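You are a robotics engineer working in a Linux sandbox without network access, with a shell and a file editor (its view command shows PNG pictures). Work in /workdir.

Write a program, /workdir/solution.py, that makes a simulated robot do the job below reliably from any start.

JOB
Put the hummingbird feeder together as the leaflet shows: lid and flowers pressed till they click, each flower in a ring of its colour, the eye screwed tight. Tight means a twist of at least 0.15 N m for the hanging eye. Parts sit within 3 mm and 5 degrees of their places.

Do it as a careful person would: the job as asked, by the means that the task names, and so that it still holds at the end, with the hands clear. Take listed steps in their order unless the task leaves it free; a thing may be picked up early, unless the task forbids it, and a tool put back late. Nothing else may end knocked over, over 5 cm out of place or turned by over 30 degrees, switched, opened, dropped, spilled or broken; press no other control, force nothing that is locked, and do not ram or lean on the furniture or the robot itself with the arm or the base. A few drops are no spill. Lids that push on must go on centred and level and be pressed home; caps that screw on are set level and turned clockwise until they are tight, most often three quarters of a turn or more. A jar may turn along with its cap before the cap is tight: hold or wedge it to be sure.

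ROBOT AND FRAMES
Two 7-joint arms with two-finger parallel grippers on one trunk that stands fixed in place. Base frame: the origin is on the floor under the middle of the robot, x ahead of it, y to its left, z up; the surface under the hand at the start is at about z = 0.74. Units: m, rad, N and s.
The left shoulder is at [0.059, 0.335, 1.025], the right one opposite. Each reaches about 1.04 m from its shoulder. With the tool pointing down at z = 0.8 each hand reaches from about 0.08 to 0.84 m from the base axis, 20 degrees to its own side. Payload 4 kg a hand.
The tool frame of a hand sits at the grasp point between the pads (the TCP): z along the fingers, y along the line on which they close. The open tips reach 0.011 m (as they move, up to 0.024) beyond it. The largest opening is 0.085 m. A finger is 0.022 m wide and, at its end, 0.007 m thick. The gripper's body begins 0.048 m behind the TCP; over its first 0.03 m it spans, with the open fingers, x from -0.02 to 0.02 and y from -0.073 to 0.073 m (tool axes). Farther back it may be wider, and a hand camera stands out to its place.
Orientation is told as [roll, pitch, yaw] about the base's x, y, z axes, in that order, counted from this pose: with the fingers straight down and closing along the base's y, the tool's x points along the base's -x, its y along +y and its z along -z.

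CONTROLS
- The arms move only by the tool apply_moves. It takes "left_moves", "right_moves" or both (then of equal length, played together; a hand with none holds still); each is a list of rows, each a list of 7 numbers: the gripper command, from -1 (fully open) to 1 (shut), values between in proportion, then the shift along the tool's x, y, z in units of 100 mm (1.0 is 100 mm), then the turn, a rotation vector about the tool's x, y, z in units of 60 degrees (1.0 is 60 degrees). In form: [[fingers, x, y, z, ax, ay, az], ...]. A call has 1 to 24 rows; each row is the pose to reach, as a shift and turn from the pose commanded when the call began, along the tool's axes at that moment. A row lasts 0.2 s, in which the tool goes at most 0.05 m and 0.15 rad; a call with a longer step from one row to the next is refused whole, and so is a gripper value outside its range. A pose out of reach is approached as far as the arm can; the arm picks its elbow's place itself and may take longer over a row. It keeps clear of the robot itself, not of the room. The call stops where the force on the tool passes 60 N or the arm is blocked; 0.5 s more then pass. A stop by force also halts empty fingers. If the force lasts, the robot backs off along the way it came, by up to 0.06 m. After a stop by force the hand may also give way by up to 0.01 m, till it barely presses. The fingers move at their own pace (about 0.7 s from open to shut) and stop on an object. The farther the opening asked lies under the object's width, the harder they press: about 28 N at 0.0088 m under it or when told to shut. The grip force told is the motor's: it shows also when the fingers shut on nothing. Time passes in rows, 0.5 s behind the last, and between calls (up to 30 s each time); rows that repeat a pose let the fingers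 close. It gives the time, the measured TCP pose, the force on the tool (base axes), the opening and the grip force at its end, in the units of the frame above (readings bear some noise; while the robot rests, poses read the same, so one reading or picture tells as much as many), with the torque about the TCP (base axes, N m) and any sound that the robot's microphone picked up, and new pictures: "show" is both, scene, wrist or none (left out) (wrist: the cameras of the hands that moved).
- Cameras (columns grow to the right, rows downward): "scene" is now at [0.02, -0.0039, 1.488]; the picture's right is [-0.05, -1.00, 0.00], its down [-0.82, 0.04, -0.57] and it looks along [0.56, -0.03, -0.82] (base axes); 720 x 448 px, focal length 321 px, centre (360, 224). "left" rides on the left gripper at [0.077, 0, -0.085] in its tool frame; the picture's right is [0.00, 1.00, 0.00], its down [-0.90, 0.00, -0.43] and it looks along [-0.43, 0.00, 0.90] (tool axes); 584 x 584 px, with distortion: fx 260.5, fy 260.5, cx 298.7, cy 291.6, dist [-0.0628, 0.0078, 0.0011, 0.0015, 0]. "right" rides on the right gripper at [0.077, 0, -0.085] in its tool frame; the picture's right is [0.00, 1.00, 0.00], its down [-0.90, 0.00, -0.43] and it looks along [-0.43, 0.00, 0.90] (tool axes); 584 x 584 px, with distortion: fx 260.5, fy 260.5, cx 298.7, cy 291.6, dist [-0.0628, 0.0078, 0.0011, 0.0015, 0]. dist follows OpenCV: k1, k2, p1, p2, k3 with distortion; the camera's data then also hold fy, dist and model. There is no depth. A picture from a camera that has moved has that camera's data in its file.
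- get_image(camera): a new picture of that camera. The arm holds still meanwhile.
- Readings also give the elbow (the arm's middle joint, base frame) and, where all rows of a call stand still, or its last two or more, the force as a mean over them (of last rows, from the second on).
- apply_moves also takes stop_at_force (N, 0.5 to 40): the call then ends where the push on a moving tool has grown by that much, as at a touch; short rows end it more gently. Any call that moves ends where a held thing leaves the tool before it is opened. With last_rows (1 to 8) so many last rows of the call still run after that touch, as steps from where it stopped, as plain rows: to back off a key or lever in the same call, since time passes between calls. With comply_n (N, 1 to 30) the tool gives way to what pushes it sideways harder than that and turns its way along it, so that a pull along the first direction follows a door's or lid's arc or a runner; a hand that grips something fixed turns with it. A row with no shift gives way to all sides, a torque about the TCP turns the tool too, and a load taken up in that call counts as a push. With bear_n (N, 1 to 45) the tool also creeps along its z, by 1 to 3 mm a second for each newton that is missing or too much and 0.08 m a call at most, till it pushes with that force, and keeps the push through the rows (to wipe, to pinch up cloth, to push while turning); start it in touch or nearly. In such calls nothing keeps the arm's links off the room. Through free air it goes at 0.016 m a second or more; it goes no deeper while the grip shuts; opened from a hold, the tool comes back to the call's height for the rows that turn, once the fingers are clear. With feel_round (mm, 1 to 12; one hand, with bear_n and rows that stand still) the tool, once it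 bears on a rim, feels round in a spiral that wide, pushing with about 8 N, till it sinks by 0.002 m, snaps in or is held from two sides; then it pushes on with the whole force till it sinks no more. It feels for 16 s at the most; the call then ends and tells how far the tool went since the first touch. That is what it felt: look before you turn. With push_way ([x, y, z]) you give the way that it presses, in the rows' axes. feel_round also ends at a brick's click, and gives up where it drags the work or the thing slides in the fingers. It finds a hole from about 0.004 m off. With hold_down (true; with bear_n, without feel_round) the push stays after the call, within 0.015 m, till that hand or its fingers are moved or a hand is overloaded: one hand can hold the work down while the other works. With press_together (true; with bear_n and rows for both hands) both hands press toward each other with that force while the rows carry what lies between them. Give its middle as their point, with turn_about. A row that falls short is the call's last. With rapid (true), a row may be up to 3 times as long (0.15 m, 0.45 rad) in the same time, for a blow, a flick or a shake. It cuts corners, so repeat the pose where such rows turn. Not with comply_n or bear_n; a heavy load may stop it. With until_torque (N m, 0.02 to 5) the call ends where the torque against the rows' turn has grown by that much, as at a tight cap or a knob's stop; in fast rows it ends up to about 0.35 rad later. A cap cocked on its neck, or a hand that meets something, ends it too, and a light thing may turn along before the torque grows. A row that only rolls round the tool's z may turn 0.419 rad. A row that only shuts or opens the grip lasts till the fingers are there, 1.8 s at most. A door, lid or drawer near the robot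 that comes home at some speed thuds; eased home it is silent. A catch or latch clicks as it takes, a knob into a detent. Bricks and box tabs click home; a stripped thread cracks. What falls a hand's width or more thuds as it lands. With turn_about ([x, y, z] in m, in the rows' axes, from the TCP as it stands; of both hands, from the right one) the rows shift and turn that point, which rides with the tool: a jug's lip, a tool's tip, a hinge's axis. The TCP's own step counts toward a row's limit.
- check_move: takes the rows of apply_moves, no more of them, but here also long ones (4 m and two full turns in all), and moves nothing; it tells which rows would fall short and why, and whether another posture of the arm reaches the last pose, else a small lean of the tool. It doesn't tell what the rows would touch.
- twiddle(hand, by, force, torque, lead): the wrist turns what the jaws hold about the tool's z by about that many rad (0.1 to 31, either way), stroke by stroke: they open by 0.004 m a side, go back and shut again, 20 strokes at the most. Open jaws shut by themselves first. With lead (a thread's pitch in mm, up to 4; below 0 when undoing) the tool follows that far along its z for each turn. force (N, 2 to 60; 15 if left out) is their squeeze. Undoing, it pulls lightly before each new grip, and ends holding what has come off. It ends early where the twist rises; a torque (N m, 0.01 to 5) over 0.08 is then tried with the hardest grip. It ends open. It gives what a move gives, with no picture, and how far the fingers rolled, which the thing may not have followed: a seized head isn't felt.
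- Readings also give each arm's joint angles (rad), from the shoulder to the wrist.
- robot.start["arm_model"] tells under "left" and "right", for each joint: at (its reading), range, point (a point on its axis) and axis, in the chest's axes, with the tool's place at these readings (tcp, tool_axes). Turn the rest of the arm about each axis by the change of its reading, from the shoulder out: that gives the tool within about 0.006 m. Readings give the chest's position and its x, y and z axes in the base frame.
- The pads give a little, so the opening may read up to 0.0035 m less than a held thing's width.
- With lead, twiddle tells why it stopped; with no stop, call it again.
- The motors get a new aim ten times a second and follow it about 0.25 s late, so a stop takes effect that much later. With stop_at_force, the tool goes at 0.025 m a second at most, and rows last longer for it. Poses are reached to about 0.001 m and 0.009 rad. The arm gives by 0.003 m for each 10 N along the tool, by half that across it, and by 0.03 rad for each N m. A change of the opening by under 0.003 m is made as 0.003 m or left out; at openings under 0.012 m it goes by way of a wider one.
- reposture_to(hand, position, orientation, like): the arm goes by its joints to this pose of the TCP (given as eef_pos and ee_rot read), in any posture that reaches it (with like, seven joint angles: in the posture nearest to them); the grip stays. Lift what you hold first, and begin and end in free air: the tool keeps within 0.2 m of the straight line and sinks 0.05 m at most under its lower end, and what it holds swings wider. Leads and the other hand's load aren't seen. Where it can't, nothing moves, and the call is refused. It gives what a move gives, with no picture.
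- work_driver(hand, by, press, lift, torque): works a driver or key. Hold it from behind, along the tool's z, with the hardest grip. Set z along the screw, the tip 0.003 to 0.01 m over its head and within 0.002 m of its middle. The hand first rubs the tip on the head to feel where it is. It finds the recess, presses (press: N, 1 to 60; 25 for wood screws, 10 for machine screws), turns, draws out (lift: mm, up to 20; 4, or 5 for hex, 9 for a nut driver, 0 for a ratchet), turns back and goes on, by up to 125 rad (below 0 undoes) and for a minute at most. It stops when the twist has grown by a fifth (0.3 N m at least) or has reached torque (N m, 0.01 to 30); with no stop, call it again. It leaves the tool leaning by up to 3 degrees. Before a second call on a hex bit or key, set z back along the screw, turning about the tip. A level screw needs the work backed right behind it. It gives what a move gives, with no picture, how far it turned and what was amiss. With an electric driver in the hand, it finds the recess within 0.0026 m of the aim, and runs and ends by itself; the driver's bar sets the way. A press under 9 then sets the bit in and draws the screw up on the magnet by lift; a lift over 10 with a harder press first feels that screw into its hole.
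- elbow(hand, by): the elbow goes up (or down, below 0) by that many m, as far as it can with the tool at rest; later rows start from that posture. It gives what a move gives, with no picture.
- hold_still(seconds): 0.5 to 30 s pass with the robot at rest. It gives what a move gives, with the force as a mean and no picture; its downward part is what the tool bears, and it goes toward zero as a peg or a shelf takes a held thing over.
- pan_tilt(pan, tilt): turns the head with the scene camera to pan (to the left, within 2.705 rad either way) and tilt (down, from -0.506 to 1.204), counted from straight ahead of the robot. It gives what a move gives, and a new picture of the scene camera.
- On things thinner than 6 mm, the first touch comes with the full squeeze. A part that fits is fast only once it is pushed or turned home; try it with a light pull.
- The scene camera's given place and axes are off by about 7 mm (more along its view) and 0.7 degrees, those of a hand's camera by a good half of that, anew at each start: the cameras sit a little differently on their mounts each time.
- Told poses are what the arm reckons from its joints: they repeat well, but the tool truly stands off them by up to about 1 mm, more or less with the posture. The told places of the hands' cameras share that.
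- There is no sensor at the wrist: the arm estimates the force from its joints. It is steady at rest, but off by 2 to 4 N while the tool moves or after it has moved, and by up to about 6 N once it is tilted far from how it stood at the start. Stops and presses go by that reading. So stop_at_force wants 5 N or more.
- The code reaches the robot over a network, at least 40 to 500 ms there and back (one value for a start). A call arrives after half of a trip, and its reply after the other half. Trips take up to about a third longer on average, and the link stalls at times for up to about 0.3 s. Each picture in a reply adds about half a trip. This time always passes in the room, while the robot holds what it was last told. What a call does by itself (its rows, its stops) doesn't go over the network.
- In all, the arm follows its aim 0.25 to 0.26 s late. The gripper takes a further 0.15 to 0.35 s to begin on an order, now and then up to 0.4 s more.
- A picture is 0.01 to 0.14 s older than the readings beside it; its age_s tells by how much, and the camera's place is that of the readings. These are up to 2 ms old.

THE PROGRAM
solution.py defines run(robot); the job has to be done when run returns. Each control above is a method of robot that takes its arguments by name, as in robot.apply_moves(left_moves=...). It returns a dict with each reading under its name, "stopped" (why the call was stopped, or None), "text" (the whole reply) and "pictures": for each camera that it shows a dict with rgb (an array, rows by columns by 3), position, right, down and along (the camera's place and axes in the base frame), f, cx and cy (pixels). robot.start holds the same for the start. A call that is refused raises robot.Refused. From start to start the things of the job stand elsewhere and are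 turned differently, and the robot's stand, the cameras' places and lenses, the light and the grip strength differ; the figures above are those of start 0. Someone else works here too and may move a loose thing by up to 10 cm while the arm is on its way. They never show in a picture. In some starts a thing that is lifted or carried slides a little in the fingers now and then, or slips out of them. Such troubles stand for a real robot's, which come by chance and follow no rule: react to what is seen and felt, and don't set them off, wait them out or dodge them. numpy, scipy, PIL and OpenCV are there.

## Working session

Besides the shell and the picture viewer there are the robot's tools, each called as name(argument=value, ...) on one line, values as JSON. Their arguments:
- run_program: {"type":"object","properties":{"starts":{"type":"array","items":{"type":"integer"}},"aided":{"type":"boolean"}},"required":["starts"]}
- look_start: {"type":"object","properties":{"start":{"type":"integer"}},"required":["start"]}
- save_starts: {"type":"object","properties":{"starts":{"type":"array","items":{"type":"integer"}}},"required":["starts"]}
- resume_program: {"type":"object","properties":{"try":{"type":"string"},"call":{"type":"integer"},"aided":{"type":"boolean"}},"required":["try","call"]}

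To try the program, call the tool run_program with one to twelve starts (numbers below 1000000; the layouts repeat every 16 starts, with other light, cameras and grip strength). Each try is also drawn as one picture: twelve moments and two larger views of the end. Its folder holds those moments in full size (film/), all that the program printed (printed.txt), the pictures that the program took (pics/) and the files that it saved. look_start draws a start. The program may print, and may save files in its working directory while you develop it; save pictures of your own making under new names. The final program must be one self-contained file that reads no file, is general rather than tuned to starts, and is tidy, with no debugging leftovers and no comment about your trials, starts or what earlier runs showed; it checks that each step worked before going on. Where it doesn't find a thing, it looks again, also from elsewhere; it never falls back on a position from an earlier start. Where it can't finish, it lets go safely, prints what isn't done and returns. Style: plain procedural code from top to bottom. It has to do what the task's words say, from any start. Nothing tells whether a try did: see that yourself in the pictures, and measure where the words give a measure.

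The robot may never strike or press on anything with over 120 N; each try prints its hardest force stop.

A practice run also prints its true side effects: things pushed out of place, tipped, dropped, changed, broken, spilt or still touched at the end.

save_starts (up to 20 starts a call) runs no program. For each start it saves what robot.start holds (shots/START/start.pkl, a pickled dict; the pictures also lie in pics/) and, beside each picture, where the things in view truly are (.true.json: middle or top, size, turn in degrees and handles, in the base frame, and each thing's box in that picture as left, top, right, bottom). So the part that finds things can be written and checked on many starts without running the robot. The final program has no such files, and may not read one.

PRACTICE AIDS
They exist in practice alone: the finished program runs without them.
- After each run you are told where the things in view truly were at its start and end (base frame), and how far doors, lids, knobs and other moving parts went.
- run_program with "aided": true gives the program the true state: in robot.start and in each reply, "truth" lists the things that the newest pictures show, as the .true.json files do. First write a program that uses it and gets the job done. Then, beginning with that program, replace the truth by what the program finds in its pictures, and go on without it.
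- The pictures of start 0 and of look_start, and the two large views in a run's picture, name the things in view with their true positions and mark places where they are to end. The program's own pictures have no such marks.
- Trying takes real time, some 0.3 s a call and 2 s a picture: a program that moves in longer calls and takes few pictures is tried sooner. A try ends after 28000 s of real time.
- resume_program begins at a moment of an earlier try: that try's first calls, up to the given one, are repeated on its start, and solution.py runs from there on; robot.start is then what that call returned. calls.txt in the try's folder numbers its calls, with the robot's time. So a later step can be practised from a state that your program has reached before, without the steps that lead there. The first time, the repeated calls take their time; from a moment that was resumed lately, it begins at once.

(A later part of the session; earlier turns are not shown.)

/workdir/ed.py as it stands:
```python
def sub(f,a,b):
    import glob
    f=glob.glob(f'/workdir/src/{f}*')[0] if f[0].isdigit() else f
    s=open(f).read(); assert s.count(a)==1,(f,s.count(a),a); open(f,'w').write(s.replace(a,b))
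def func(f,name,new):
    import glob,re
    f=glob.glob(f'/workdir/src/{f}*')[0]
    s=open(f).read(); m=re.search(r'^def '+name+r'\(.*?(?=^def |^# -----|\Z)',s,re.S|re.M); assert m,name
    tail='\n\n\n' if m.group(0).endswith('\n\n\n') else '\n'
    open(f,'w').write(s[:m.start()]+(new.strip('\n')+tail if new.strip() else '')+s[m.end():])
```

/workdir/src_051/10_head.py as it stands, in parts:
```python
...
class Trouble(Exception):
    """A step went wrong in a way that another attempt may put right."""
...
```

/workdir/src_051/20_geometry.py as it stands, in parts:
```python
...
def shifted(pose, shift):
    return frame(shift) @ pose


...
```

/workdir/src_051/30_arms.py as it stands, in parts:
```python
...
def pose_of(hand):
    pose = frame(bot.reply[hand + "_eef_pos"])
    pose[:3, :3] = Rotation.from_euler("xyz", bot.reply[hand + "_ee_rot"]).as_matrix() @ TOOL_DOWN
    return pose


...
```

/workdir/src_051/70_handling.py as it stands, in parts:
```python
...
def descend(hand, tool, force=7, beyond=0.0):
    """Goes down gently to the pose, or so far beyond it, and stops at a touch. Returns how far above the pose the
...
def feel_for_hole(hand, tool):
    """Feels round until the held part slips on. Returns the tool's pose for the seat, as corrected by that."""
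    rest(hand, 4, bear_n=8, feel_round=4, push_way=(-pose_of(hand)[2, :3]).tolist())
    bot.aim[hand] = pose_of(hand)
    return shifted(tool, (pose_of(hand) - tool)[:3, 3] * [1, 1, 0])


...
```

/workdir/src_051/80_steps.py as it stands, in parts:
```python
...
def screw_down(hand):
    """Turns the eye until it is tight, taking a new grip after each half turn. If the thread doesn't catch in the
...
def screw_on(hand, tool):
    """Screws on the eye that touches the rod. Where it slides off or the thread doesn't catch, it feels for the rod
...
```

```bash
cd /workdir && cat > /tmp/e.py <<'EOF'
from ed import *
func('80','screw_on','''def screw_on(hand, tool):
    """Screws on the eye that touches the rod. Where it slides off or the thread doesn't catch, it feels for the rod
    afresh, also a little to each side. The feeder may creep under the other hand, and is followed."""
    holder, asides = pose_of(OTHER[hand]), [0, 0.003, -0.003]
    if pose_of(hand)[2, 3] > tool[2, 3] + 0.0005:
        descend(hand, feel_for_hole(hand, tool), beyond=0.008)
    while pose_of(hand)[2, 3] < tool[2, 3] - 0.006 or not screw_down(hand):
        go(hand, shifted(pose_of(hand), (tool[2, 3] + 0.012 - pose_of(hand)[2, 3]) * UP))
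        if not asides:
            raise Trouble("the eye doesn't catch the thread")
        aim = shifted(tool, (pose_of(OTHER[hand]) - holder)[:3, 3] * [1, 1, 0] + asides.pop(0) * tool[:3, 0])
        go(hand, shifted(aim, 0.012 * UP), tolerance=0.0004)
        descend(hand, aim, beyond=0.008)
        descend(hand, feel_for_hole(hand, aim), beyond=0.008)
''')
EOF
python3 /tmp/e.py; python3 lint.py; grep -n -B12 -A6 "didn't get the perch" runs/052_start251/log.txt | cut -c1-200; grep -n -B6 -A8 "didn't get the yellow\|too few" runs/052_start253/log.txt | cut -c1-200
```

```text
unused run
undefined {'floor'}
lines 1975 long [] blank runs 0
105-  held white flower at [ 0.502 -0.022  0.891] tilt 0 turn -179 moved [-1.5  0.5  0. ]
106-  aim left b-179 l20 lid at [ 0.438 -0.024  0.778] tilt 0 turn 46
107-    #377 710.4 apply l p [0.4933, -0.0364, 0.8065] F [0.8, -0.4, 2.2] w 0.026 29.8 {'stop_at_force': 7} stopped in row 6 (left hand): FORCE 
108-  lower above 1.4
109-    #378 711.9 apply l p [0.4933, -0.036, 0.805] F [1.2, -1.5, 1.9] w 0.026 29.4 {'stop_at_force': 18} stopped in row 5 (left hand): FORCE {'heard': 'snap'}
110-    #379 713.3 apply l p [0.4935, -0.0358, 0.8048] F [0.6, 0.6, 0.5] w 0.026 29.8 {'stop_at_force': 18} stopped in row 4 (left hand): FORCE 
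111-  on feeder white flower at [ 0.488 -0.035  0.777] tilt 0 turn 0 111111
112-The white flower is in place.
113-== #389 t=736 perch
114-  examine True perch at [ 0.489 -0.249  0.747] tilt 0 turn 9
115-  pick right b-51 l38  0.038
116-  again perch at [ 0.489 -0.25   0.747] tilt 0 turn 9
117:Trouble: the right hand didn't get the perch.
118-== #406 t=770 perch
119-  survey  [('perch', 0.44, -0.21), ('spacer', 0.5, -0.44), ('eye', 0.76, -0.22), ('spacer', 0.61, -0.06), ('moat', 0.75, -0.04)]
120-  on feeder False 111111
121-  examine True perch at [ 0.436 -0.213  0.747] tilt 0 turn 8
122-  pick left b-51 l38  0.038
123-  again perch at [ 0.434 -0.214  0.747] tilt 0 turn 8
18-     match yellow flower 1.010 tilt 0 z 0.7413
19-     match white flower 0.938 tilt 0 z 0.7415
20-     match eye 0.861 tilt 0 z 0.7522
21-  examine True yellow flower at [0.608 0.028 0.752] tilt 0 turn 0
22-  pick left b15 l38  0.025
23-  again yellow flower at [0.608 0.028 0.752] tilt 0 turn 0
24:Trouble: the left hand didn't get the yellow flower.
25-== #146 t=300 yellow flower
26-  survey  [('perch', 0.45, -0.28), ('white ', 0.58, -0.06), ('eye', 0.7, -0.28), ('moat', 0.67, -0.06), ('white ', 0.79, 0.15), ('yellow', 0.6, 0.12), ('white ', 0.76, 0.06), ('spacer', 0.66, 0.06)
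27-  on feeder False 000000
28-     match yellow flower 0.891 tilt 53 z 0.7400
29-     match white flower 0.751 tilt 90 z 0.7521
30-     match eye 0.748 tilt 0 z 0.7400
31-  examine True yellow flower at [ 0.551 -0.024  0.75 ] tilt 53 turn 131
32-  pick left b52 l-12  0.025
--
124-      REFUSED reposture_to it found no way there; nothing moved {'position': [0.42, -0.25, 1.0], 'like': [-0.29, 0.72, -0.64, 1.32, 0.02, 1.8, 2.51]} [0.515, 0.374, -0.145, 1.791, 0.684, 1.351, -2
125-     CARRY FAILED right False [ 0.4427 -0.276   1.0004] [ 0.4272 -0.2053  0.92  ] b-76 l38 b163 l38 [0.515, 0.374, -0.145, 1.791, 0.684, 1.351, -2.265]
126-      REFUSED reposture_to it found no way there; nothing moved {'position': [0.43, -0.21, 1.0], 'like': [-0.18, 0.75, -0.62, 1.25, -0.02, 1.79, 2.44]} [0.515, 0.374, -0.145, 1.791, 0.684, 1.351, 
127-     CARRY FAILED right False [ 0.4427 -0.276   1.0004] [ 0.4383 -0.1566  0.92  ] b-76 l38 b163 l38 [0.515, 0.374, -0.145, 1.791, 0.684, 1.351, -2.265]
128-      REFUSED reposture_to it found no way there; nothing moved {'position': [0.44, -0.16, 1.0], 'like': [-0.07, 0.79, -0.59, 1.16, -0.05, 1.8, 2.37]} [0.515, 0.374, -0.145, 1.791, 0.684, 1.351, -
129-  held perch at [ 0.408 -0.252  0.901] tilt 0 turn -16 moved [ 1.4 -0.6  0. ]
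130:Trouble: too few of the lid's ports are in view.
131-  held perch at [ 0.488 -0.214  0.901] tilt 0 turn -135 moved [ 0.3 -0.9  0. ]
132-  aim right b40 l38 lid at [ 0.457 -0.048  0.778] tilt 0 turn -47
133-    #473 921.2 apply r p [0.4505, -0.0522, 0.8031] F [-2.7, 0.6, -2.4] w 0.0387 26.3 {'stop_at_force': 7} stopped in row 7 (right hand): FORCE 
134-  lower above 0.4
135-  on feeder perch at [ 0.457 -0.047  0.784] tilt 0 turn 104 111111
136-The perch is in place.
137-== #482 t=938 spacer
138-     match spacer 0.760 tilt 0 z 0.7407
```

run_program(starts=[256,257,258,259,260,261,262,263,264,265,266,267])

```text
start 256: the program ran to its end; ended at 1449 s after 705 calls; force stops 0; side effects: none; picture: runs/053_start256/film.png
truly, at the start (base frame, m): feeder dish middle [0.507, 0.003, 0.8], turned -112.0 degrees; perch ring middle [0.556, -0.292, 0.746], turned -13.0 degrees; spacer tube middle [0.72, 0.039, 0.757], turned -150.0 degrees; ant moat middle [0.758, -0.244, 0.752], turned 132.0 degrees; red feeder lid middle [0.423, 0.205, 0.752], turned -12.0 degrees; yellow feeder flower middle [0.707, -0.045, 0.752], turned -5.0 degrees; white feeder flower middle [0.62, 0.186, 0.752], turned -42.0 degrees; yellow feeder flower middle [0.652, -0.054, 0.752], turned 109.0 degrees; white feeder flower middle [0.57, 0.258, 0.752], turned 76.0 degrees; yellow feeder flower middle [0.659, 0.313, 0.752], turned 57.0 degrees; white feeder flower middle [0.742, -0.16, 0.752], turned -108.0 degrees; hanging eye middle [0.501, -0.127, 0.749], turned -176.0 degrees; thumb nut middle [0.6, -0.5, 0.747], turned -90.0 degrees; lamp crown middle [0.5, -0.525, 0.776], turned -90.0 degrees; flower rack middle [0.71, 0.17, 0.748], turned -90.0 degrees
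truly, at the end (base frame, m): feeder dish middle [0.515, 0.001, 0.8], turned -116.0 degrees; perch ring middle [0.516, 0.001, 0.782], turned -19.0 degrees; ant moat middle [0.516, 0.0, 0.837], turned 128.0 degrees; red feeder lid middle [0.515, 0.001, 0.778], turned 101.0 degrees; yellow feeder flower middle [0.506, 0.05, 0.777], turned -100.0 degrees; white feeder flower middle [0.468, 0.017, 0.777], turned -61.0 degrees; yellow feeder flower middle [0.478, -0.032, 0.777], turned 137.0 degrees; white feeder flower middle [0.553, 0.034, 0.777], turned -92.0 degrees; yellow feeder flower middle [0.563, -0.015, 0.777], turned 38.0 degrees; white feeder flower middle [0.525, -0.048, 0.777], turned -6.0 degrees; hanging eye middle [0.515, 0.001, 0.872], turned 147.0 degrees; lamp crown middle [0.5, -0.525, 0.776], turned -90.0 degrees
1 troubles; The feeder is complete.

start 257: the program ran to its end; ended at 1458 s after 710 calls; force stops 0; side effects: none; picture: runs/053_start257/film.png
truly, at the start (base frame, m): feeder dish middle [0.469, -0.045, 0.8], turned 148.0 degrees; perch ring middle [0.463, -0.292, 0.746], turned -156.0 degrees; spacer tube middle [0.705, -0.129, 0.757], turned -175.0 degrees; ant moat middle [0.683, -0.255, 0.752], turned 84.0 degrees; red feeder lid middle [0.466, 0.231, 0.752], turned 65.0 degrees; yellow feeder flower middle [0.636, -0.021, 0.752], turned -10.0 degrees; white feeder flower middle [0.677, 0.347, 0.752], turned -173.0 degrees; yellow feeder flower middle [0.653, -0.183, 0.752], turned -21.0 degrees; white feeder flower middle [0.616, 0.266, 0.752], turned -153.0 degrees; yellow feeder flower middle [0.563, 0.096, 0.752], turned -36.0 degrees; white feeder flower middle [0.684, 0.024, 0.752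], turned 155.0 degrees; hanging eye middle [0.68, -0.079, 0.749], turned 69.0 degrees; flower rack middle [0.71, 0.17, 0.748], turned -90.0 degrees
truly, at the end (base frame, m): feeder dish middle [0.472, -0.044, 0.8], turned 147.0 degrees; perch ring middle [0.471, -0.044, 0.782], turned 60.0 degrees; spacer tube middle [0.472, -0.044, 0.807], turned -160.0 degrees; ant moat middle [0.472, -0.044, 0.837], turned 84.0 degrees; red feeder lid middle [0.472, -0.044, 0.778], turned 179.0 degrees; yellow feeder flower middle [0.496, -0.087, 0.777], turned 110.0 degrees; white feeder flower middle [0.446, -0.087, 0.777], turned -144.0 degrees; yellow feeder flower middle [0.497, -0.001, 0.777], turned -20.0 degrees; white feeder flower middle [0.522, -0.044, 0.777], turned -153.0 degrees; yellow feeder flower middle [0.422, -0.043, 0.777], turned -52.0 degrees; white feeder flower middle [0.447, 0.0, 0.777], turned 95.0 degrees; hanging eye middle [0.472, -0.044, 0.873], turned -44.0 degrees; lamp crown middle [0.5, -0.525, 0.776], turned -90.0 degrees
1 troubles; The feeder is complete.

start 258: the program ran to its end; ended at 1616 s after 713 calls; force stops 0; side effects: none; picture: runs/053_start258/film.png
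truly, at the start (base frame, m): feeder dish middle [0.488, -0.02, 0.8], turned -107.0 degrees; perch ring middle [0.367, -0.265, 0.746], turned 99.0 degrees; spacer tube middle [0.642, -0.112, 0.757], turned -8.0 degrees; ant moat middle [0.641, -0.214, 0.752], turned -129.0 degrees; red feeder lid middle [0.546, 0.243, 0.752], turned -26.0 degrees; yellow feeder flower middle [0.684, 0.299, 0.752], turned 151.0 degrees; white feeder flower middle [0.588, 0.103, 0.752], turned -91.0 degrees; yellow feeder flower middle [0.733, 0.063, 0.752], turned -79.0 degrees; white feeder flower middle [0.702, 0.383, 0.752], turned 63.0 degrees; yellow feeder flower middle [0.61, 0.0, 0.752], turned 71.0 degrees; white feeder flower middle [0.67, 0.056, 0.752], turned 147.0 degrees; hanging eye middle [0.76, -0.274, 0.749], turned 128.0 degrees; flower rack middle [0.71, 0.17, 0.748], turned -90.0 degrees; lamp crown middle [0.5, -0.525, 0.776], turned -90.0 degrees; thumb nut middle [0.6, -0.5, 0.747], turned -90.0 degrees; thumb nut middle [0.6, -0.57, 0.747], turned -90.0 degrees
truly, at the end (base frame, m): feeder dish middle [0.496, -0.021, 0.8], turned -110.0 degrees; perch ring middle [0.497, -0.021, 0.782], turned 147.0 degrees; ant moat middle [0.496, -0.02, 0.837], turned -117.0 degrees; red feeder lid middle [0.496, -0.021, 0.778], turned -93.0 degrees; yellow feeder flower middle [0.54, 0.002, 0.777], turned -2.0 degrees; white feeder flower middle [0.498, 0.029, 0.777], turned 148.0 degrees; yellow feeder flower middle [0.493, -0.071, 0.777], turned 26.0 degrees; white feeder flower middle [0.538, -0.047, 0.777], turned 31.0 degrees; yellow feeder flower middle [0.453, 0.006, 0.777], turned 54.0 degrees; white feeder flower middle [0.451, -0.044, 0.777], turned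 159.0 degrees; hanging eye middle [0.496, -0.021, 0.873], turned -177.0 degrees; lamp crown middle [0.5, -0.525, 0.776], turned -90.0 degrees
1 troubles; The feeder is complete.

start 259: the program ran to its end; ended at 1422 s after 644 calls; force stops 0; side effects: none; picture: runs/053_start259/film.png
truly, at the start (base frame, m): feeder dish middle [0.508, 0.119, 0.8], turned -80.0 degrees; perch ring middle [0.463, -0.171, 0.746], turned 65.0 degrees; spacer tube middle [0.68, 0.153, 0.757], turned 29.0 degrees; ant moat middle [0.671, -0.199, 0.752], turned 154.0 degrees; red feeder lid middle [0.408, 0.312, 0.752], turned -16.0 degrees; yellow feeder flower middle [0.682, 0.008, 0.752], turned -43.0 degrees; white feeder flower middle [0.796, 0.271, 0.752], turned -105.0 degrees; yellow feeder flower middle [0.627, 0.281, 0.752], turned -79.0 degrees; white feeder flower middle [0.707, 0.105, 0.752], turned -168.0 degrees; yellow feeder flower middle [0.627, 0.137, 0.752], turned 81.0 degrees; white feeder flower middle [0.636, 0.088, 0.752], turned -150.0 degrees; hanging eye middle [0.73, -0.283, 0.749], turned 154.0 degrees; flower rack middle [0.71, 0.27, 0.748], turned -90.0 degrees; lamp crown middle [0.5, -0.425, 0.776], turned -90.0 degrees; thumb nut middle [0.6, -0.4, 0.747], turned -90.0 degrees
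truly, at the end (base frame, m): perch ring middle [0.517, 0.117, 0.782], turned -166.0 degrees; ant moat middle [0.517, 0.118, 0.837], turned 168.0 degrees; red feeder lid middle [0.516, 0.118, 0.778], turned -46.0 degrees; yellow feeder flower middle [0.53, 0.166, 0.777], turned -148.0 degrees; white feeder flower middle [0.565, 0.13, 0.777], turned 106.0 degrees; yellow feeder flower middle [0.551, 0.082, 0.777], turned -123.0 degrees; white feeder flower middle [0.481, 0.153, 0.777], turned 148.0 degrees; yellow feeder flower middle [0.468, 0.105, 0.777], turned -160.0 degrees; white feeder flower middle [0.503, 0.069, 0.777], turned -89.0 degrees; hanging eye middle [0.516, 0.118, 0.873], turned 130.0 degrees; lamp crown middle [0.5, -0.425, 0.776], turned -90.0 degrees; lamp tank middle [0.55, -0.62, 0.831], turned -90.0 degrees
0 troubles; The feeder is complete.

start 260: the program ran to its end; ended at 1468 s after 718 calls; force stops 0; side effects: none; picture: runs/053_start260/film.png
truly, at the start (base frame, m): feeder dish middle [0.5, -0.03, 0.8], turned 115.0 degrees; perch ring middle [0.56, -0.287, 0.746], turned 174.0 degrees; spacer tube middle [0.773, -0.4, 0.757], turned -82.0 degrees; ant moat middle [0.763, -0.17, 0.752], turned 51.0 degrees; red feeder lid middle [0.408, 0.244, 0.752], turned -110.0 degrees; yellow feeder flower middle [0.798, 0.193, 0.752], turned 21.0 degrees; white feeder flower middle [0.635, 0.057, 0.752], turned -21.0 degrees; yellow feeder flower middle [0.718, -0.027, 0.752], turned -91.0 degrees; white feeder flower middle [0.778, -0.076, 0.752], turned -56.0 degrees; yellow feeder flower middle [0.699, 0.353, 0.752], turned -40.0 degrees; white feeder flower middle [0.599, 0.253, 0.752], turned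 -163.0 degrees; hanging eye middle [0.683, -0.096, 0.749], turned 91.0 degrees; flower rack middle [0.71, 0.17, 0.748], turned -90.0 degrees
truly, at the end (base frame, m): feeder dish middle [0.504, -0.028, 0.8], turned 114.0 degrees; perch ring middle [0.504, -0.028, 0.782], turned -111.0 degrees; ant moat middle [0.503, -0.028, 0.837], turned 45.0 degrees; red feeder lid middle [0.504, -0.028, 0.778], turned 9.0 degrees; yellow feeder flower middle [0.553, -0.02, 0.777], turned -134.0 degrees; white feeder flower middle [0.522, 0.019, 0.777], turned -130.0 degrees; yellow feeder flower middle [0.472, 0.011, 0.777], turned -141.0 degrees; white feeder flower middle [0.535, -0.066, 0.777], turned 0.0 degrees; yellow feeder flower middle [0.486, -0.074, 0.777], turned 31.0 degrees; white feeder flower middle [0.454, -0.036, 0.777], turned -93.0 degrees; hanging eye middle [0.504, -0.028, 0.872], turned -48.0 degrees; lamp crown middle [0.5, -0.525, 0.776], turned -90.0 degrees
1 troubles; The feeder is complete.

start 261: the program ran to its end; ended at 1278 s after 657 calls; force stops 0; side effects: none; picture: runs/053_start261/film.png
truly, at the start (base frame, m): feeder dish middle [0.455, 0.044, 0.8], turned 113.0 degrees; perch ring middle [0.559, -0.199, 0.746], turned 69.0 degrees; spacer tube middle [0.577, -0.017, 0.757], turned -80.0 degrees; ant moat middle [0.774, -0.243, 0.752], turned 5.0 degrees; red feeder lid middle [0.531, 0.253, 0.752], turned -170.0 degrees; yellow feeder flower middle [0.669, 0.071, 0.752], turned 84.0 degrees; white feeder flower middle [0.758, 0.143, 0.752], turned -109.0 degrees; yellow feeder flower middle [0.796, 0.368, 0.752], turned -124.0 degrees; white feeder flower middle [0.614, 0.095, 0.752], turned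 76.0 degrees; yellow feeder flower middle [0.681, 0.233, 0.757], turned -92.0 degrees; white feeder flower middle [0.76, -0.066, 0.752], turned 25.0 degrees; hanging eye middle [0.645, -0.021, 0.749], turned 122.0 degrees; flower rack middle [0.708, 0.282, 0.748], turned -92.0 degrees; lamp crown middle [0.5, -0.425, 0.776], turned -90.0 degrees; thumb nut middle [0.6, -0.4, 0.747], turned -90.0 degrees; thumb nut middle [0.6, -0.47, 0.747], turned -90.0 degrees
truly, at the end (base frame, m): feeder dish middle [0.457, 0.041, 0.8], turned 112.0 degrees; perch ring middle [0.458, 0.042, 0.782], turned 178.0 degrees; ant moat middle [0.458, 0.042, 0.837], turned 3.0 degrees; red feeder lid middle [0.457, 0.041, 0.778], turned -62.0 degrees; yellow feeder flower middle [0.484, 0.084, 0.777], turned -38.0 degrees; white feeder flower middle [0.434, 0.085, 0.777], turned -171.0 degrees; yellow feeder flower middle [0.481, -0.003, 0.777], turned -20.0 degrees; white feeder flower middle [0.431, -0.001, 0.777], turned 120.0 degrees; yellow feeder flower middle [0.407, 0.043, 0.777], turned -78.0 degrees; white feeder flower middle [0.507, 0.039, 0.777], turned 173.0 degrees; hanging eye middle [0.457, 0.041, 0.873], turned 48.0 degrees; lamp crown middle [0.5, -0.425, 0.776], turned -90.0 degrees; lamp tank middle [0.55, -0.62, 0.831], turned -90.0 degrees
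0 troubles; The feeder is complete.

start 262: the program ran to its end; ended at 1567 s after 693 calls; force stops 0; side effects: none; picture: runs/053_start262/film.png
truly, at the start (base frame, m): feeder dish middle [0.466, 0.143, 0.8], turned -137.0 degrees; perch ring middle [0.513, -0.079, 0.746], turned -92.0 degrees; spacer tube middle [0.732, 0.066, 0.757], turned 161.0 degrees; ant moat middle [0.751, -0.203, 0.752], turned -64.0 degrees; red feeder lid middle [0.509, 0.418, 0.752], turned -138.0 degrees; yellow feeder flower middle [0.604, 0.56, 0.752], turned -179.0 degrees; white feeder flower middle [0.685, 0.202, 0.752], turned 156.0 degrees; yellow feeder flower middle [0.772, 0.184, 0.752], turned -93.0 degrees; white feeder flower middle [0.787, 0.139, 0.752], turned -82.0 degrees; yellow feeder flower middle [0.757, 0.01, 0.752], turned 141.0 degrees; white feeder flower middle [0.724, 0.147, 0.752], turned -132.0 degrees; hanging eye middle [0.625, 0.131, 0.749], turned -45.0 degrees; flower rack middle [0.71, 0.37, 0.748], turned -90.0 degrees; lamp crown middle [0.5, -0.325, 0.776], turned -90.0 degrees; thumb nut middle [0.6, -0.3, 0.747], turned -90.0 degrees; thumb nut middle [0.6, -0.37, 0.747], turned -90.0 degrees
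truly, at the end (base frame, m): perch ring middle [0.468, 0.138, 0.782], turned -33.0 degrees; ant moat middle [0.468, 0.139, 0.837], turned -14.0 degrees; red feeder lid middle [0.468, 0.139, 0.778], turned -33.0 degrees; yellow feeder flower middle [0.51, 0.112, 0.777], turned 148.0 degrees; white feeder flower middle [0.465, 0.089, 0.777], turned -133.0 degrees; yellow feeder flower middle [0.47, 0.189, 0.777], turned -141.0 degrees; white feeder flower middle [0.426, 0.166, 0.777], turned -69.0 degrees; yellow feeder flower middle [0.423, 0.116, 0.777], turned -161.0 degrees; white feeder flower middle [0.512, 0.161, 0.777], turned 90.0 degrees; hanging eye middle [0.468, 0.139, 0.873], turned 73.0 degrees; lamp tank middle [0.55, -0.52, 0.831], turned -90.0 degrees; lamp crown middle [0.5, -0.325, 0.776], turned -90.0 degrees; clear globe middle [0.505, -0.69, 0.795], turned -90.0 degrees
1 troubles; The feeder is complete.

start 263: the program ran to its end; ended at 1274 s after 685 calls; force stops 0; side effects: none; picture: runs/053_start263/film.png
truly, at the start (base frame, m): feeder dish middle [0.555, -0.04, 0.8], turned -90.0 degrees; perch ring middle [0.382, -0.26, 0.746], turned 113.0 degrees; spacer tube middle [0.755, -0.145, 0.757], turned 150.0 degrees; ant moat middle [0.695, 0.037, 0.752], turned -13.0 degrees; red feeder lid middle [0.376, 0.124, 0.752], turned 2.0 degrees; yellow feeder flower middle [0.781, 0.058, 0.752], turned -83.0 degrees; white feeder flower middle [0.677, -0.056, 0.752], turned 116.0 degrees; yellow feeder flower middle [0.52, 0.115, 0.752], turned -107.0 degrees; white feeder flower middle [0.593, 0.095, 0.752], turned 87.0 degrees; yellow feeder flower middle [0.696, 0.277, 0.752], turned 16.0 degrees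; white feeder flower middle [0.704, -0.122, 0.752], turned -179.0 degrees; hanging eye middle [0.731, -0.251, 0.749], turned -167.0 degrees; leaflet middle [0.914, -0.121, 0.873], turned -89.0 degrees; flower rack middle [0.71, 0.17, 0.748], turned -90.0 degrees; thumb nut middle [0.6, -0.5, 0.747], turned -90.0 degrees
truly, at the end (base frame, m): feeder dish middle [0.564, -0.039, 0.8], turned -90.0 degrees; perch ring middle [0.565, -0.039, 0.782], turned 30.0 degrees; ant moat middle [0.565, -0.039, 0.837], turned -42.0 degrees; red feeder lid middle [0.564, -0.039, 0.778], turned 150.0 degrees; yellow feeder flower middle [0.564, -0.089, 0.777], turned -9.0 degrees; white feeder flower middle [0.521, -0.064, 0.777], turned 131.0 degrees; yellow feeder flower middle [0.521, -0.014, 0.777], turned -31.0 degrees; white feeder flower middle [0.564, 0.011, 0.777], turned -2.0 degrees; yellow feeder flower middle [0.607, -0.014, 0.777], turned -134.0 degrees; white feeder flower middle [0.608, -0.064, 0.777], turned -124.0 degrees; hanging eye middle [0.564, -0.039, 0.873], turned 149.0 degrees; lamp crown middle [0.5, -0.525, 0.776], turned -90.0 degrees
0 troubles; The feeder is complete.

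start 264: the program ran to its end; ended at 1323 s after 655 calls; force stops 0; side effects: none; picture: runs/053_start264/film.png
truly, at the start (base frame, m): feeder dish middle [0.529, -0.051, 0.8], turned -92.0 degrees; perch ring middle [0.525, -0.3, 0.746], turned -97.0 degrees; spacer tube middle [0.721, -0.264, 0.757], turned 94.0 degrees; ant moat middle [0.704, -0.375, 0.752], turned 118.0 degrees; red feeder lid middle [0.434, 0.133, 0.752], turned 167.0 degrees; yellow feeder flower middle [0.731, 0.312, 0.752], turned -4.0 degrees; white feeder flower middle [0.688, -0.038, 0.752], turned -165.0 degrees; yellow feeder flower middle [0.815, 0.213, 0.752], turned 110.0 degrees; white feeder flower middle [0.767, -0.136, 0.752], turned 163.0 degrees; yellow feeder flower middle [0.686, 0.051, 0.752], turned 60.0 degrees; white feeder flower middle [0.61, 0.224, 0.752], turned -26.0 degrees; hanging eye middle [0.699, -0.16, 0.749], turned -105.0 degrees; lamp crown middle [0.5, -0.525, 0.776], turned -90.0 degrees; thumb nut middle [0.6, -0.5, 0.747], turned -90.0 degrees; thumb nut middle [0.6, -0.57, 0.747], turned -90.0 degrees; sooty cracked globe middle [0.71, -0.56, 0.795], turned -90.0 degrees
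truly, at the end (base frame, m): feeder dish middle [0.541, -0.05, 0.8], turned -94.0 degrees; perch ring middle [0.542, -0.049, 0.782], turned 162.0 degrees; ant moat middle [0.541, -0.05, 0.837], turned 134.0 degrees; red feeder lid middle [0.541, -0.05, 0.778], turned -78.0 degrees; yellow feeder flower middle [0.552, -0.099, 0.777], turned -84.0 degrees; white feeder flower middle [0.504, -0.084, 0.777], turned -108.0 degrees; yellow feeder flower middle [0.578, -0.017, 0.777], turned -27.0 degrees; white feeder flower middle [0.53, -0.001, 0.777], turned 101.0 degrees; yellow feeder flower middle [0.493, -0.035, 0.777], turned 42.0 degrees; white feeder flower middle [0.588, -0.065, 0.777], turned -43.0 degrees; hanging eye middle [0.541, -0.05, 0.872], turned 150.0 degrees; lamp crown middle [0.5, -0.525, 0.776], turned -90.0 degrees
0 troubles; The feeder is complete.

start 265: the program ran to its end; ended at 1246 s after 663 calls; force stops 0; side effects: none; picture: runs/053_start265/film.png
truly, at the start (base frame, m): feeder dish middle [0.591, -0.061, 0.8], turned 12.0 degrees; perch ring middle [0.505, -0.298, 0.746], turned -61.0 degrees; spacer tube middle [0.671, -0.202, 0.757], turned -151.0 degrees; ant moat middle [0.766, -0.002, 0.752], turned 168.0 degrees; red feeder lid middle [0.417, 0.259, 0.752], turned -92.0 degrees; yellow feeder flower middle [0.465, -0.063, 0.752], turned -86.0 degrees; white feeder flower middle [0.591, 0.147, 0.752], turned 13.0 degrees; yellow feeder flower middle [0.782, -0.156, 0.752], turned 6.0 degrees; white feeder flower middle [0.631, 0.327, 0.752], turned 46.0 degrees; yellow feeder flower middle [0.526, 0.118, 0.752], turned -162.0 degrees; white feeder flower middle [0.759, 0.302, 0.752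], turned -84.0 degrees; hanging eye middle [0.762, -0.322, 0.749], turned 106.0 degrees; flower rack middle [0.71, 0.17, 0.748], turned -90.0 degrees; lamp crown middle [0.5, -0.525, 0.776], turned -90.0 degrees; thumb nut middle [0.6, -0.5, 0.747], turned -90.0 degrees
truly, at the end (base frame, m): feeder dish middle [0.601, -0.061, 0.8], turned 11.0 degrees; perch ring middle [0.602, -0.061, 0.782], turned 73.0 degrees; ant moat middle [0.601, -0.061, 0.837], turned 152.0 degrees; red feeder lid middle [0.601, -0.061, 0.778], turned -167.0 degrees; yellow feeder flower middle [0.552, -0.073, 0.777], turned -58.0 degrees; white feeder flower middle [0.567, -0.025, 0.777], turned -42.0 degrees; yellow feeder flower middle [0.635, -0.098, 0.777], turned 124.0 degrees; white feeder flower middle [0.586, -0.109, 0.777], turned 55.0 degrees; yellow feeder flower middle [0.615, -0.013, 0.777], turned 77.0 degrees; white feeder flower middle [0.65, -0.05, 0.777], turned 174.0 degrees; hanging eye middle [0.601, -0.061, 0.873], turned 155.0 degrees; lamp crown middle [0.5, -0.525, 0.776], turned -90.0 degrees
0 troubles; The feeder is complete.

start 266: the program ran to its end; ended at 1316 s after 668 calls; force stops 0; side effects: none; picture: runs/053_start266/film.png
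truly, at the start (base frame, m): feeder dish middle [0.488, -0.07, 0.8], turned 111.0 degrees; perch ring middle [0.558, -0.321, 0.746], turned -93.0 degrees; spacer tube middle [0.724, -0.014, 0.757], turned 152.0 degrees; ant moat middle [0.752, -0.22, 0.752], turned 50.0 degrees; red feeder lid middle [0.495, 0.254, 0.752], turned -42.0 degrees; yellow feeder flower middle [0.599, 0.074, 0.752], turned -148.0 degrees; white feeder flower middle [0.7, 0.334, 0.752], turned -91.0 degrees; yellow feeder flower middle [0.7, -0.078, 0.752], turned 164.0 degrees; white feeder flower middle [0.676, 0.0, 0.752], turned -2.0 degrees; yellow feeder flower middle [0.71, 0.063, 0.752], turned 104.0 degrees; white feeder flower middle [0.723, -0.145, 0.752], turned -108.0 degrees; hanging eye middle [0.726, -0.32, 0.749], turned 139.0 degrees; flower rack middle [0.71, 0.17, 0.748], turned -90.0 degrees; thumb nut middle [0.6, -0.5, 0.747], turned -90.0 degrees; lamp crown middle [0.5, -0.525, 0.776], turned -90.0 degrees
truly, at the end (base frame, m): feeder dish middle [0.492, -0.067, 0.8], turned 111.0 degrees; perch ring middle [0.492, -0.067, 0.782], turned -105.0 degrees; spacer tube middle [0.492, -0.066, 0.807], turned 136.0 degrees; ant moat middle [0.492, -0.067, 0.837], turned 34.0 degrees; red feeder lid middle [0.492, -0.067, 0.778], turned -105.0 degrees; yellow feeder flower middle [0.457, -0.031, 0.777], turned -178.0 degrees; white feeder flower middle [0.444, -0.08, 0.777], turned -167.0 degrees; yellow feeder flower middle [0.479, -0.115, 0.777], turned -90.0 degrees; white feeder flower middle [0.505, -0.019, 0.777], turned -120.0 degrees; yellow feeder flower middle [0.54, -0.054, 0.777], turned -47.0 degrees; white feeder flower middle [0.527, -0.102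, 0.777], turned 27.0 degrees; hanging eye middle [0.492, -0.067, 0.873], turned 119.0 degrees; lamp crown middle [0.5, -0.525, 0.776], turned -90.0 degrees
0 troubles; The feeder is complete.

start 267: the program ran to its end; ended at 1358 s after 667 calls; force stops 0; side effects: none; picture: runs/053_start267/film.png
truly, at the start (base frame, m): feeder dish middle [0.438, -0.022, 0.8], turned -72.0 degrees; perch ring middle [0.489, -0.25, 0.746], turned 99.0 degrees; spacer tube middle [0.613, -0.049, 0.757], turned 5.0 degrees; ant moat middle [0.747, -0.043, 0.752], turned 101.0 degrees; red feeder lid middle [0.506, 0.19, 0.752], turned 179.0 degrees; yellow feeder flower middle [0.678, 0.372, 0.752], turned 70.0 degrees; white feeder flower middle [0.575, 0.346, 0.752], turned -176.0 degrees; yellow feeder flower middle [0.617, 0.0, 0.752], turned -55.0 degrees; white feeder flower middle [0.802, 0.231, 0.752], turned -22.0 degrees; yellow feeder flower middle [0.688, 0.058, 0.752], turned 65.0 degrees; white feeder flower middle [0.677, -0.001, 0.752], turned 152.0 degrees; hanging eye middle [0.763, -0.218, 0.749], turned 105.0 degrees; flower rack middle [0.71, 0.17, 0.748], turned -90.0 degrees
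truly, at the end (base frame, m): feeder dish middle [0.439, -0.022, 0.8], turned -72.0 degrees; perch ring middle [0.439, -0.022, 0.782], turned -75.0 degrees; spacer tube middle [0.439, -0.022, 0.807], turned 125.0 degrees; ant moat middle [0.439, -0.022, 0.837], turned 71.0 degrees; red feeder lid middle [0.439, -0.022, 0.778], turned 165.0 degrees; yellow feeder flower middle [0.391, -0.009, 0.777], turned 56.0 degrees; white feeder flower middle [0.427, 0.026, 0.777], turned 33.0 degrees; yellow feeder flower middle [0.452, -0.071, 0.777], turned 66.0 degrees; white feeder flower middle [0.488, -0.035, 0.777], turned 159.0 degrees; yellow feeder flower middle [0.475, 0.013, 0.777], turned -69.0 degrees; white feeder flower middle [0.404, -0.057, 0.777], turned -163.0 degrees; hanging eye middle [0.439, -0.022, 0.873], turned 116.0 degrees; lamp crown middle [0.5, -0.525, 0.776], turned -90.0 degrees
0 troubles; The feeder is complete.
```

```bash
cd /workdir; grep -h "pull" runs/053*/log.txt | tr '\n' ' '; echo; grep "Trouble" runs/053*/log.txt | cut -c1-200; for f in runs/05[23]*/log.txt; do echo -n "$(grep -c snap $f) "; done; echo; grep -c "press " runs/05[23]*/log.txt | grep -v ":0"; cat src/20_geometry.py src/40_pictures.py
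```

```text
  pull True [0.2, 0.1]   pull True [0.1, 0.0]   pull True [-0.1, -0.2]   pull True [0.2, 0.2]   pull True [0.0, 0.0]   pull True [0.0, 0.0]   pull True [0.0, 0.0]   pull True [0.0, 0.0]   pull True [0.1, 0.0]   pull True [0.1, 0.0]   pull True [0.0, 0.0]   pull True [0.0, 0.0] 
runs/053_start256/log.txt:Trouble: the left hand didn't get the lid.
runs/053_start257/log.txt:Trouble: the left hand didn't get the lid.
runs/053_start258/log.txt:Trouble: the left hand didn't get the lid.
runs/053_start260/log.txt:Trouble: the lid slipped out of the left hand.
runs/053_start262/log.txt:Trouble: the moat slipped out of the right hand.
7 7 7 7 7 7 7 7 7 7 7 7 7 7 7 7 7 7 7 7 7 7 7 7 
runs/052_start247/log.txt:1
runs/052_start252/log.txt:1
runs/053_start263/log.txt:1
# ---------------------------------------------------------------- geometry

def frame(position=(0, 0, 0), rotvec=(0, 0, 0)):
    pose = np.eye(4)
    pose[:3, :3] = Rotation.from_rotvec(rotvec).as_matrix()
    pose[:3, 3] = position
    return pose


def shifted(pose, shift):
    return frame(shift) @ pose


def nudged(pose, change):
    """The pose after a shift and a turn about its own origin, both given along the base's axes."""
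    return frame(pose[:3, 3] + change[:3], change[3:]) @ shifted(pose, -pose[:3, 3])


def apply(pose, points):
    return np.asarray(points) @ pose[:3, :3].T + pose[:3, 3]


def rotvec_of(pose):
    return Rotation.from_matrix(pose[:3, :3]).as_rotvec()


def heading(angle):
    return np.stack([np.cos(angle), np.sin(angle), np.zeros_like(angle)], axis=-1)


def bearing_of(vector):
    return np.arctan2(vector[1], vector[0])


def tilt_of(pose):
    return np.arccos(np.clip(pose[2, 2], -1, 1))


def apart(a, b):
    """The level distance between two poses."""
    return norm(a[:2, 3] - b[:2, 3])


def wrapped(angle, period=2 * np.pi):
    return (angle + period / 2) % period - period / 2


def tool_pose(position, bearing, lean):
    """Fingers down, the camera's side toward the bearing, the wrist leaning away from that side."""
    return frame(position, bearing * UP) @ frame(rotvec=(0, -lean, 0)) @ frame(rotvec=(np.pi, 0, 0))


def camera_over(point, height, pose, back=0.0, left=0.0):
    """The pose with the same orientation that has the hand's camera at that height over the point,
    or drawn back from there toward the wrist, or to the left."""
    ahead = heading(bearing_of(pose[:3, 0]))
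    camera = np.append(point[:2], height) - back * ahead + left * np.cross(UP, ahead)
    return shifted(pose, camera - apply(pose, CAMERA_IN_TOOL))


# ---------------------------------------------------------------- pictures

def view_from(picture, mount, hidden):
    """A picture with its camera. Colours are put on a scale that spreads out the highlights and the shadows;
    a fourth channel is 0 where the convex pieces in `hidden` cover the picture."""
    told = frame(picture["position"])
    told[:3, :3] = Rotation.from_matrix(np.column_stack([picture[k] for k in ("right", "down", "along")])).as_matrix()
    view = SimpleNamespace(told=told, pose=told @ mount, dist=picture["dist"],
                           focal=np.array([picture["f"], picture["fy"]]),
                           middle=np.array([picture["cx"], picture["cy"]]))
    rgb = cv2.GaussianBlur(picture["rgb"].astype(np.float32), (0, 0), 0.6)
    free = np.ones(rgb.shape[:2], np.uint8)
    for piece in hidden:
        cv2.fillConvexPoly(free, cv2.convexHull(project(view, piece).astype(np.int32)), 0)
    view.image = np.dstack([np.log((rgb + 10) / (290 - rgb)), cv2.erode(free, np.ones((13, 13)))]).astype(np.float32)
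    return view


def unmasked(view):
    return SimpleNamespace(**{**vars(view), "image": np.maximum(view.image, np.float32([-9, -9, -9, 1]))})


def look(hand):
    tool = pose_of(hand)
    hidden = [apply(tool, box) for box in box_points(hand_boxes(width_of(hand))[:7], 3)]
    if bot.held[hand]:
        hidden += [apply(tool @ bot.held[hand].pose, piece) for piece in SHAPES[bot.held[hand].kind]]
    return view_from(bot.robot.get_image(camera=hand)["pictures"][hand], bot.mount[hand], hidden)


def project(view, points):
    local = apply(inv(view.pose), points)
    depth = np.maximum(local[..., 2], 0.3 * norm(local, axis=-1))
    x, y = local[..., 0] / depth, local[..., 1] / depth
    k1, k2, p1, p2, k3 = view.dist
    r2 = x * x + y * y
    radial = 1 + r2 * (k1 + r2 * (k2 + r2 * k3))
    bent = [x * radial + 2 * p1 * x * y + p2 * (r2 + 2 * x * x), y * radial + 2 * p2 * x * y + p1 * (r2 + 2 * y * y)]
    return np.stack(bent, axis=-1) * view.focal + view.middle


def sample(image, pixels):
    flat = pixels.astype(np.float32).reshape(-1, pixels.shape[-2], 2)
    return cv2.remap(image, flat, None, cv2.INTER_LINEAR).reshape(*pixels.shape[:-1], -1)


def grid(middle, count, pitch):
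    """A level square of points around the middle, x along the columns and y along the rows."""
    steps = np.arange(-count, count + 1) * pitch
    return middle + np.stack(np.meshgrid(steps, steps, [0.0]), axis=-1)[:, :, 0]


def on_level(view, points, level):
    """Where the camera's lines of sight through the points meet that height."""
    eye = view.pose[:3, 3]
    return eye + (points - eye) * ((level - eye[2]) / (points[..., 2:] - eye[2]))


def tones(view, middle, count, pitch):
    """The picture as seen from above on a level, with maps from 0 to 1 of the parts' colours.
    Colours are judged against the green of the table top nearby, which evens out light and exposure."""
    below = grid(np.append(view.pose[:2, 3], TABLE), 30, 0.008)
    table = sample(view.image, project(view, below)).reshape(-1, 4)
    table = table[table[:, 3] > 0.9, :3]
    if len(table) < 300:
        raise Trouble("the table top isn't in view")
    green = table @ [-1, 2, -1]
    table = table[green > np.percentile(green, 90) - 0.2]
    points = grid(middle, count, pitch)
    image = sample(view.image, project(view, points))
    seen = image[..., 3] > 0.99
    red, light, blue = np.moveaxis(image[..., :3] - np.median(table, axis=0), 2, 0)
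    warm, yellow = red - light, light - blue
    hue = yellow - 0.7 * warm
    plain = (seen & (np.abs(warm) < 0.2) & (np.abs(yellow) < 0.25) & (np.abs(light + 0.2) < 0.9)).astype(np.float32)
    box = (int(0.08 / pitch),) * 2
    light = light - cv2.blur(light * plain, box) / (cv2.blur(plain, box) + 0.02)

    def ramp(value, threshold, width):
        return np.clip((value - threshold) / width + 0.5, 0, 1) * seen

    bright = ramp(light, 0.55, 0.4) * ramp(-warm, -0.8, 0.2)
    return {"points": points, "seen": seen.astype(np.float32), "table": plain, "hue": hue, "light": light,
            "red": ramp(warm - 0.7 * yellow, 0.75, 0.4),
            "yellow": ramp(hue, 0.2, 0.2),
            "deep yellow": ramp(hue, 0.45, 0.7),
            "white": bright * ramp(-yellow, -0.18, 0.15),
            "bright": np.maximum(bright, ramp(hue, 0.2, 0.2)),
            "dark": ramp(-light, 0.45, 0.7) * ramp(-warm, -0.75, 0.2),
            "black": ramp(1.5 * warm - light, 0.95, 0.5) * ramp(-warm, -0.6, 0.2) * ramp(-yellow, -0.25, 0.15)}


def ring_mean(values, seen, inner, outer):
    """For each pixel, the mean of the values that are seen in a ring round it; radii in pixels."""
    radius = norm(grid(np.zeros(3), int(outer), 1.0), axis=2)
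    ring = ((inner <= radius) & (radius <= outer)).astype(np.float32)
    total, count = (cv2.filter2D(image, -1, ring / ring.sum(), borderType=cv2.BORDER_CONSTANT)
                    for image in (values, seen))
    return total / np.maximum(count, 0.65)


def spot_large(view, kind):
    """The place of the dish, lid or perch over the table, and how clearly it shows: about 1 at best."""
    part, pitch, found = LARGE[kind], 0.002, []
    for height in part.heights:
        maps = tones(view, np.append(view.pose[:2, 3], TABLE + height), 190, pitch)
        score = ring_mean(maps[part.tone], maps["seen"], part.inner / pitch, part.outer / pitch)
        score -= ring_mean(maps[part.tone], maps["seen"], part.outer / pitch + 2, part.outer / pitch + 6)
        score *= (NEAREST < maps["points"][..., 0]) & (maps["points"][..., 0] < FARTHEST)
        best = np.unravel_index(score.argmax(), score.shape)
        found.append((maps["points"][best] - height * UP, score[best]))
    return max(found, key=lambda spot: spot[1])


def without_thin(image, thinnest):
    return cv2.morphologyEx(image, cv2.MORPH_OPEN, cv2.getStructuringElement(cv2.MORPH_ELLIPSE, (thinnest, thinnest)))


def spot_small(view):
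    """The flowers, spacers, moats and eyes that the picture seems to show, as (kind, rough middle)."""
    pitch = 0.001
    maps = tones(view, np.append(view.pose[:2, 3], TABLE + 0.016), 300, pitch)
    found = []
    for tone, thinnest in (("bright", 3), ("yellow", 3), ("white", 7), ("black", 7), ("red", 7)):
        mask = without_thin((maps[tone] > 0.5).astype(np.uint8), thinnest)
        for outline in cv2.findContours(mask, cv2.RETR_LIST, cv2.CHAIN_APPROX_NONE)[0]:
            (column, row), radius = cv2.minEnclosingCircle(outline)
            area = -cv2.contourArea(outline, oriented=True)
            if not 4 < radius < 42 or area < 1.1 * radius ** 2:
                continue
            around = np.array([column, row]) + (radius + 5) * heading(np.linspace(0, 2 * np.pi, 36))[None, :, :2]
            outside = {name: sample(maps[name], around).mean() for name in maps if name != "points"}
            within = cv2.fillPoly(np.zeros_like(mask), [outline], 1) > 0
            inside = {name: maps[name][within].mean() for name in ("hue", "dark", "light")}
            inside["hole"] = hole_area(maps, column, row)
            kind = small_kind(tone, radius, area, inside, outside)
            if kind and outside["seen"] > 0.85:
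                found.append((kind, maps["points"][int(row), int(column)]))
    return found


def hole_area(maps, column, row):
    """How many pixels near that one are as dark as a hole. A flower has only a small dot; a thumb nut, which
    looks much like it, has a bore."""
    return np.sum(cv2.getRectSubPix(maps["light"], (13, 13), (column, row)) < -0.5)


def small_kind(tone, radius, area, inside, outside):
    """What a patch of colour may be, from its size in mm and from what lies in it and round it."""
    if tone == "red":
        return "moat" if radius > 24 and outside["table"] > 0.4 else None
    if tone == "black":
        partly_red = area > 200 and outside["red"] > 0.2 and outside["table"] + outside["red"] > 0.6
        return "spacer" if radius < 27 and inside["light"] < -1.1 and (outside["table"] > 0.6 or partly_red) else None
    if outside["white"] > 0.4 or area < 330 or inside["hue"] < -0.55:
        return None
    if radius > 18 and inside["dark"] > 0.1 and inside["hue"] > 0:
        return "eye" if radius < 32 and outside["table"] + outside["red"] > 0.3 else None
    distinct = inside["hue"] > 0.4 or inside["light"] - outside["light"] > 1.05 or area > 2.25 * radius ** 2
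    return flower_of(inside["hue"]) if distinct and radius < 23 and inside["hole"] < BORE else None


def flower_of(hue):
    return "yellow flower" if hue > 0.08 else "white flower"


def flower_shown(views, pose):
    """Which of the two kinds the flower in that pose is."""
    return flower_of(np.mean([np.median(tones(view, apply(pose, 0.016 * UP), 45, 0.001)["hue"][39:52, 39:52])
                              for view in views]))


def round_centre(view, guess, inner, outer, search):
    """The common centre of the round edges between two radii, on the level of the guess, whatever their colours.
    Also tells for what share of the way round the clearest of them shows."""
    pixel = norm(guess - view.pose[:3, 3]) / view.focal[0]
    pitch = pixel / 2
    count = int((outer + search) / pitch) + 12
    flat = sample(view.image, project(view, grid(guess, count, pitch)))
    radii = np.arange(inner, outer + pixel / 2, 0.8 * pixel)
    spokes = radii[:, None, None] * heading(np.linspace(0, 2 * np.pi, 40, endpoint=False))[:, :2] / pitch
    centre = np.zeros(3)
    for steps, step in ((int(search / pixel) + 1, pixel), (3, pixel / 3), (3, pixel / 9)):
        centres = grid(centre, steps, step).reshape(-1, 3)
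        rings = sample(flat, (count + centres[:, None, None, :2] / pitch + spokes).reshape(len(centres), -1, 2))
        rings = rings.reshape(len(centres), len(radii), -1, 4)
        slopes = np.diff(rings[..., :3], axis=1) * (np.minimum(rings[:, 1:, :, 3:], rings[:, :-1, :, 3:]) > 0.99)
        slopes /= np.sqrt(np.einsum("...c,...c", slopes, slopes)[..., None] + 0.25 ** 2)
        agreement = np.sum(slopes.mean(axis=2) ** 2, axis=2)
        best = agreement.sum(axis=1).argmax()
        centre = centres[best]
    return guess + centre, np.sqrt(agreement[best].max())
```

```bash
cd /workdir && for s in 256 257 258; do grep -B3 -A4 "didn't get the lid" runs/053_start$s/log.txt | cut -c1-130; done; for r in 052_start247 052_start252 053_start263; do grep -B8 "press " runs/$r/log.txt | cut -c1-170; done
```

```text
  examine True lid at [0.423 0.204 0.752] tilt 0 turn 108
  pick left b-117 l38  0.028
  again lid at [0.423 0.204 0.752] tilt 0 turn 108
Trouble: the left hand didn't get the lid.
== #77 t=182 lid
  survey  [('dish', 0.51, 0.0), ('lid', 0.45, 0.16), ('perch', 0.55, -0.29), ('eye', 0.5, -0.13), ('spacer', 0.58, -0.48), ('yello
  examine True dish at [0.507 0.002 0.8  ] tilt 0 turn 0
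  examine True lid at [0.45  0.157 0.752] tilt 0 turn 106
  examine True lid at [0.465 0.229 0.752] tilt 0 turn 65
  pick left b-100 l38  0.028
  again lid at [0.465 0.23  0.752] tilt 0 turn 65
Trouble: the left hand didn't get the lid.
== #76 t=172 lid
  survey  [('dish', 0.46, -0.05), ('lid', 0.45, 0.18), ('perch', 0.46, -0.28), ('eye', 0.67, -0.09), ('yellow', 0.65, -0.19), ('sp
  examine True dish at [ 0.468 -0.047  0.8  ] tilt 0 turn 0
  examine True lid at [0.449 0.18  0.752] tilt 0 turn 63
  examine True lid at [0.545 0.241 0.752] tilt 0 turn 94
  pick left b-85 l39  0.028
  again lid at [0.545 0.242 0.752] tilt 0 turn 94
Trouble: the left hand didn't get the lid.
== #76 t=181 lid
  survey  [('dish', 0.49, -0.02), ('lid', 0.49, 0.31), ('perch', 0.37, -0.27), ('spacer', 0.58, -0.48), ('eye', 0.76, -0.27), ('sp
  examine True dish at [ 0.487 -0.021  0.8  ] tilt 0 turn 0
  examine True lid at [0.485 0.305 0.752] tilt 0 turn 93
  aim left b0 l38 lid at [ 0.559 -0.041  0.778] tilt 0 turn 30
    #490 1028.4 apply l p [0.5513, -0.041, 0.8881] F [-0.4, -2.5, 1.1] w 0.0543 33.6 {'stop_at_force': 7} stopped in row 4 (left hand): FORCE 
    #491 1030.7 apply l p [0.551, -0.0413, 0.8647] F [0.1, -1.6, 2.6] w 0.0543 33.6 {'stop_at_force': 7} stopped in row 8 (left hand): FORCE 
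    #492 1032.1 apply l p [0.5512, -0.0413, 0.8647] F [-0.5, -2.4, 1.7] w 0.0543 33.8 {'stop_at_force': 7} stopped in row 3 (left hand): FORCE 
  lower above 9.7
  askew -0.4
  on feeder moat at [ 0.559 -0.04   0.838] tilt 0 turn 0 111111
    #508 1070.9 apply r p [0.5634, -0.0386, 0.8717] F [-1.2, -1.2, 0.4] w 0.0496 0.6 {'stop_at_force': 7} stopped in row 7 (right hand): FORCE 
  press True
  held moat at [0.429 0.038 0.901] tilt 0 turn 15 moved [-0.3 -0.6  0. ]
  aim right b-14 l38 lid at [0.533 0.009 0.778] tilt 0 turn -45
    #546 1120.9 apply r p [0.5256, 0.0122, 0.8797] F [-0.3, -0.3, 2.5] w 0.0552 40.8 {'stop_at_force': 7} stopped in row 6 (right hand): FORCE 
    #547 1122.3 apply r p [0.5255, 0.0123, 0.8796] F [0.2, -0.5, 1.8] w 0.0552 40.8 {'stop_at_force': 7} stopped in row 3 (right hand): FORCE 
  lower above 24.1
  askew 0.1
  on feeder moat at [0.534 0.011 0.839] tilt 0 turn 0 111111
    #565 1163.3 apply l p [0.5381, 0.0102, 0.8722] F [-0.5, 1.7, 3.8] w 0.0491 0.5 {'stop_at_force': 7} stopped in row 7 (left hand): FORCE 
  press True
  held spacer at [ 0.46  -0.014  0.895] tilt 0 turn -0 moved [0.2 0.2 0. ]
  aim right b-14 l38 lid at [ 0.562 -0.041  0.778] tilt 0 turn 30
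    #469 853.0 apply r p [0.5513, -0.0381, 0.8913] F [-1.1, 2.7, -0.1] w 0.0173 40.0 {'stop_at_force': 7} stopped in row 6 (right hand): FORCE 
    #470 854.1 apply r p [0.5515, -0.038, 0.8914] F [-1.1, 2.7, -1.6] w 0.0173 40.5 {'stop_at_force': 7} stopped in row 3 (right hand): FORCE 
  lower above 59.2
  askew -0.0
  on feeder spacer at [ 0.562 -0.041  0.808] tilt 0 turn 0 111111
    #485 886.8 apply r p [0.564, -0.0412, 0.8515] F [1.8, 0.4, 1.1] w 0.0103 0.1 {'stop_at_force': 7} stopped in row 12 (right hand): FORCE 
  press True
```

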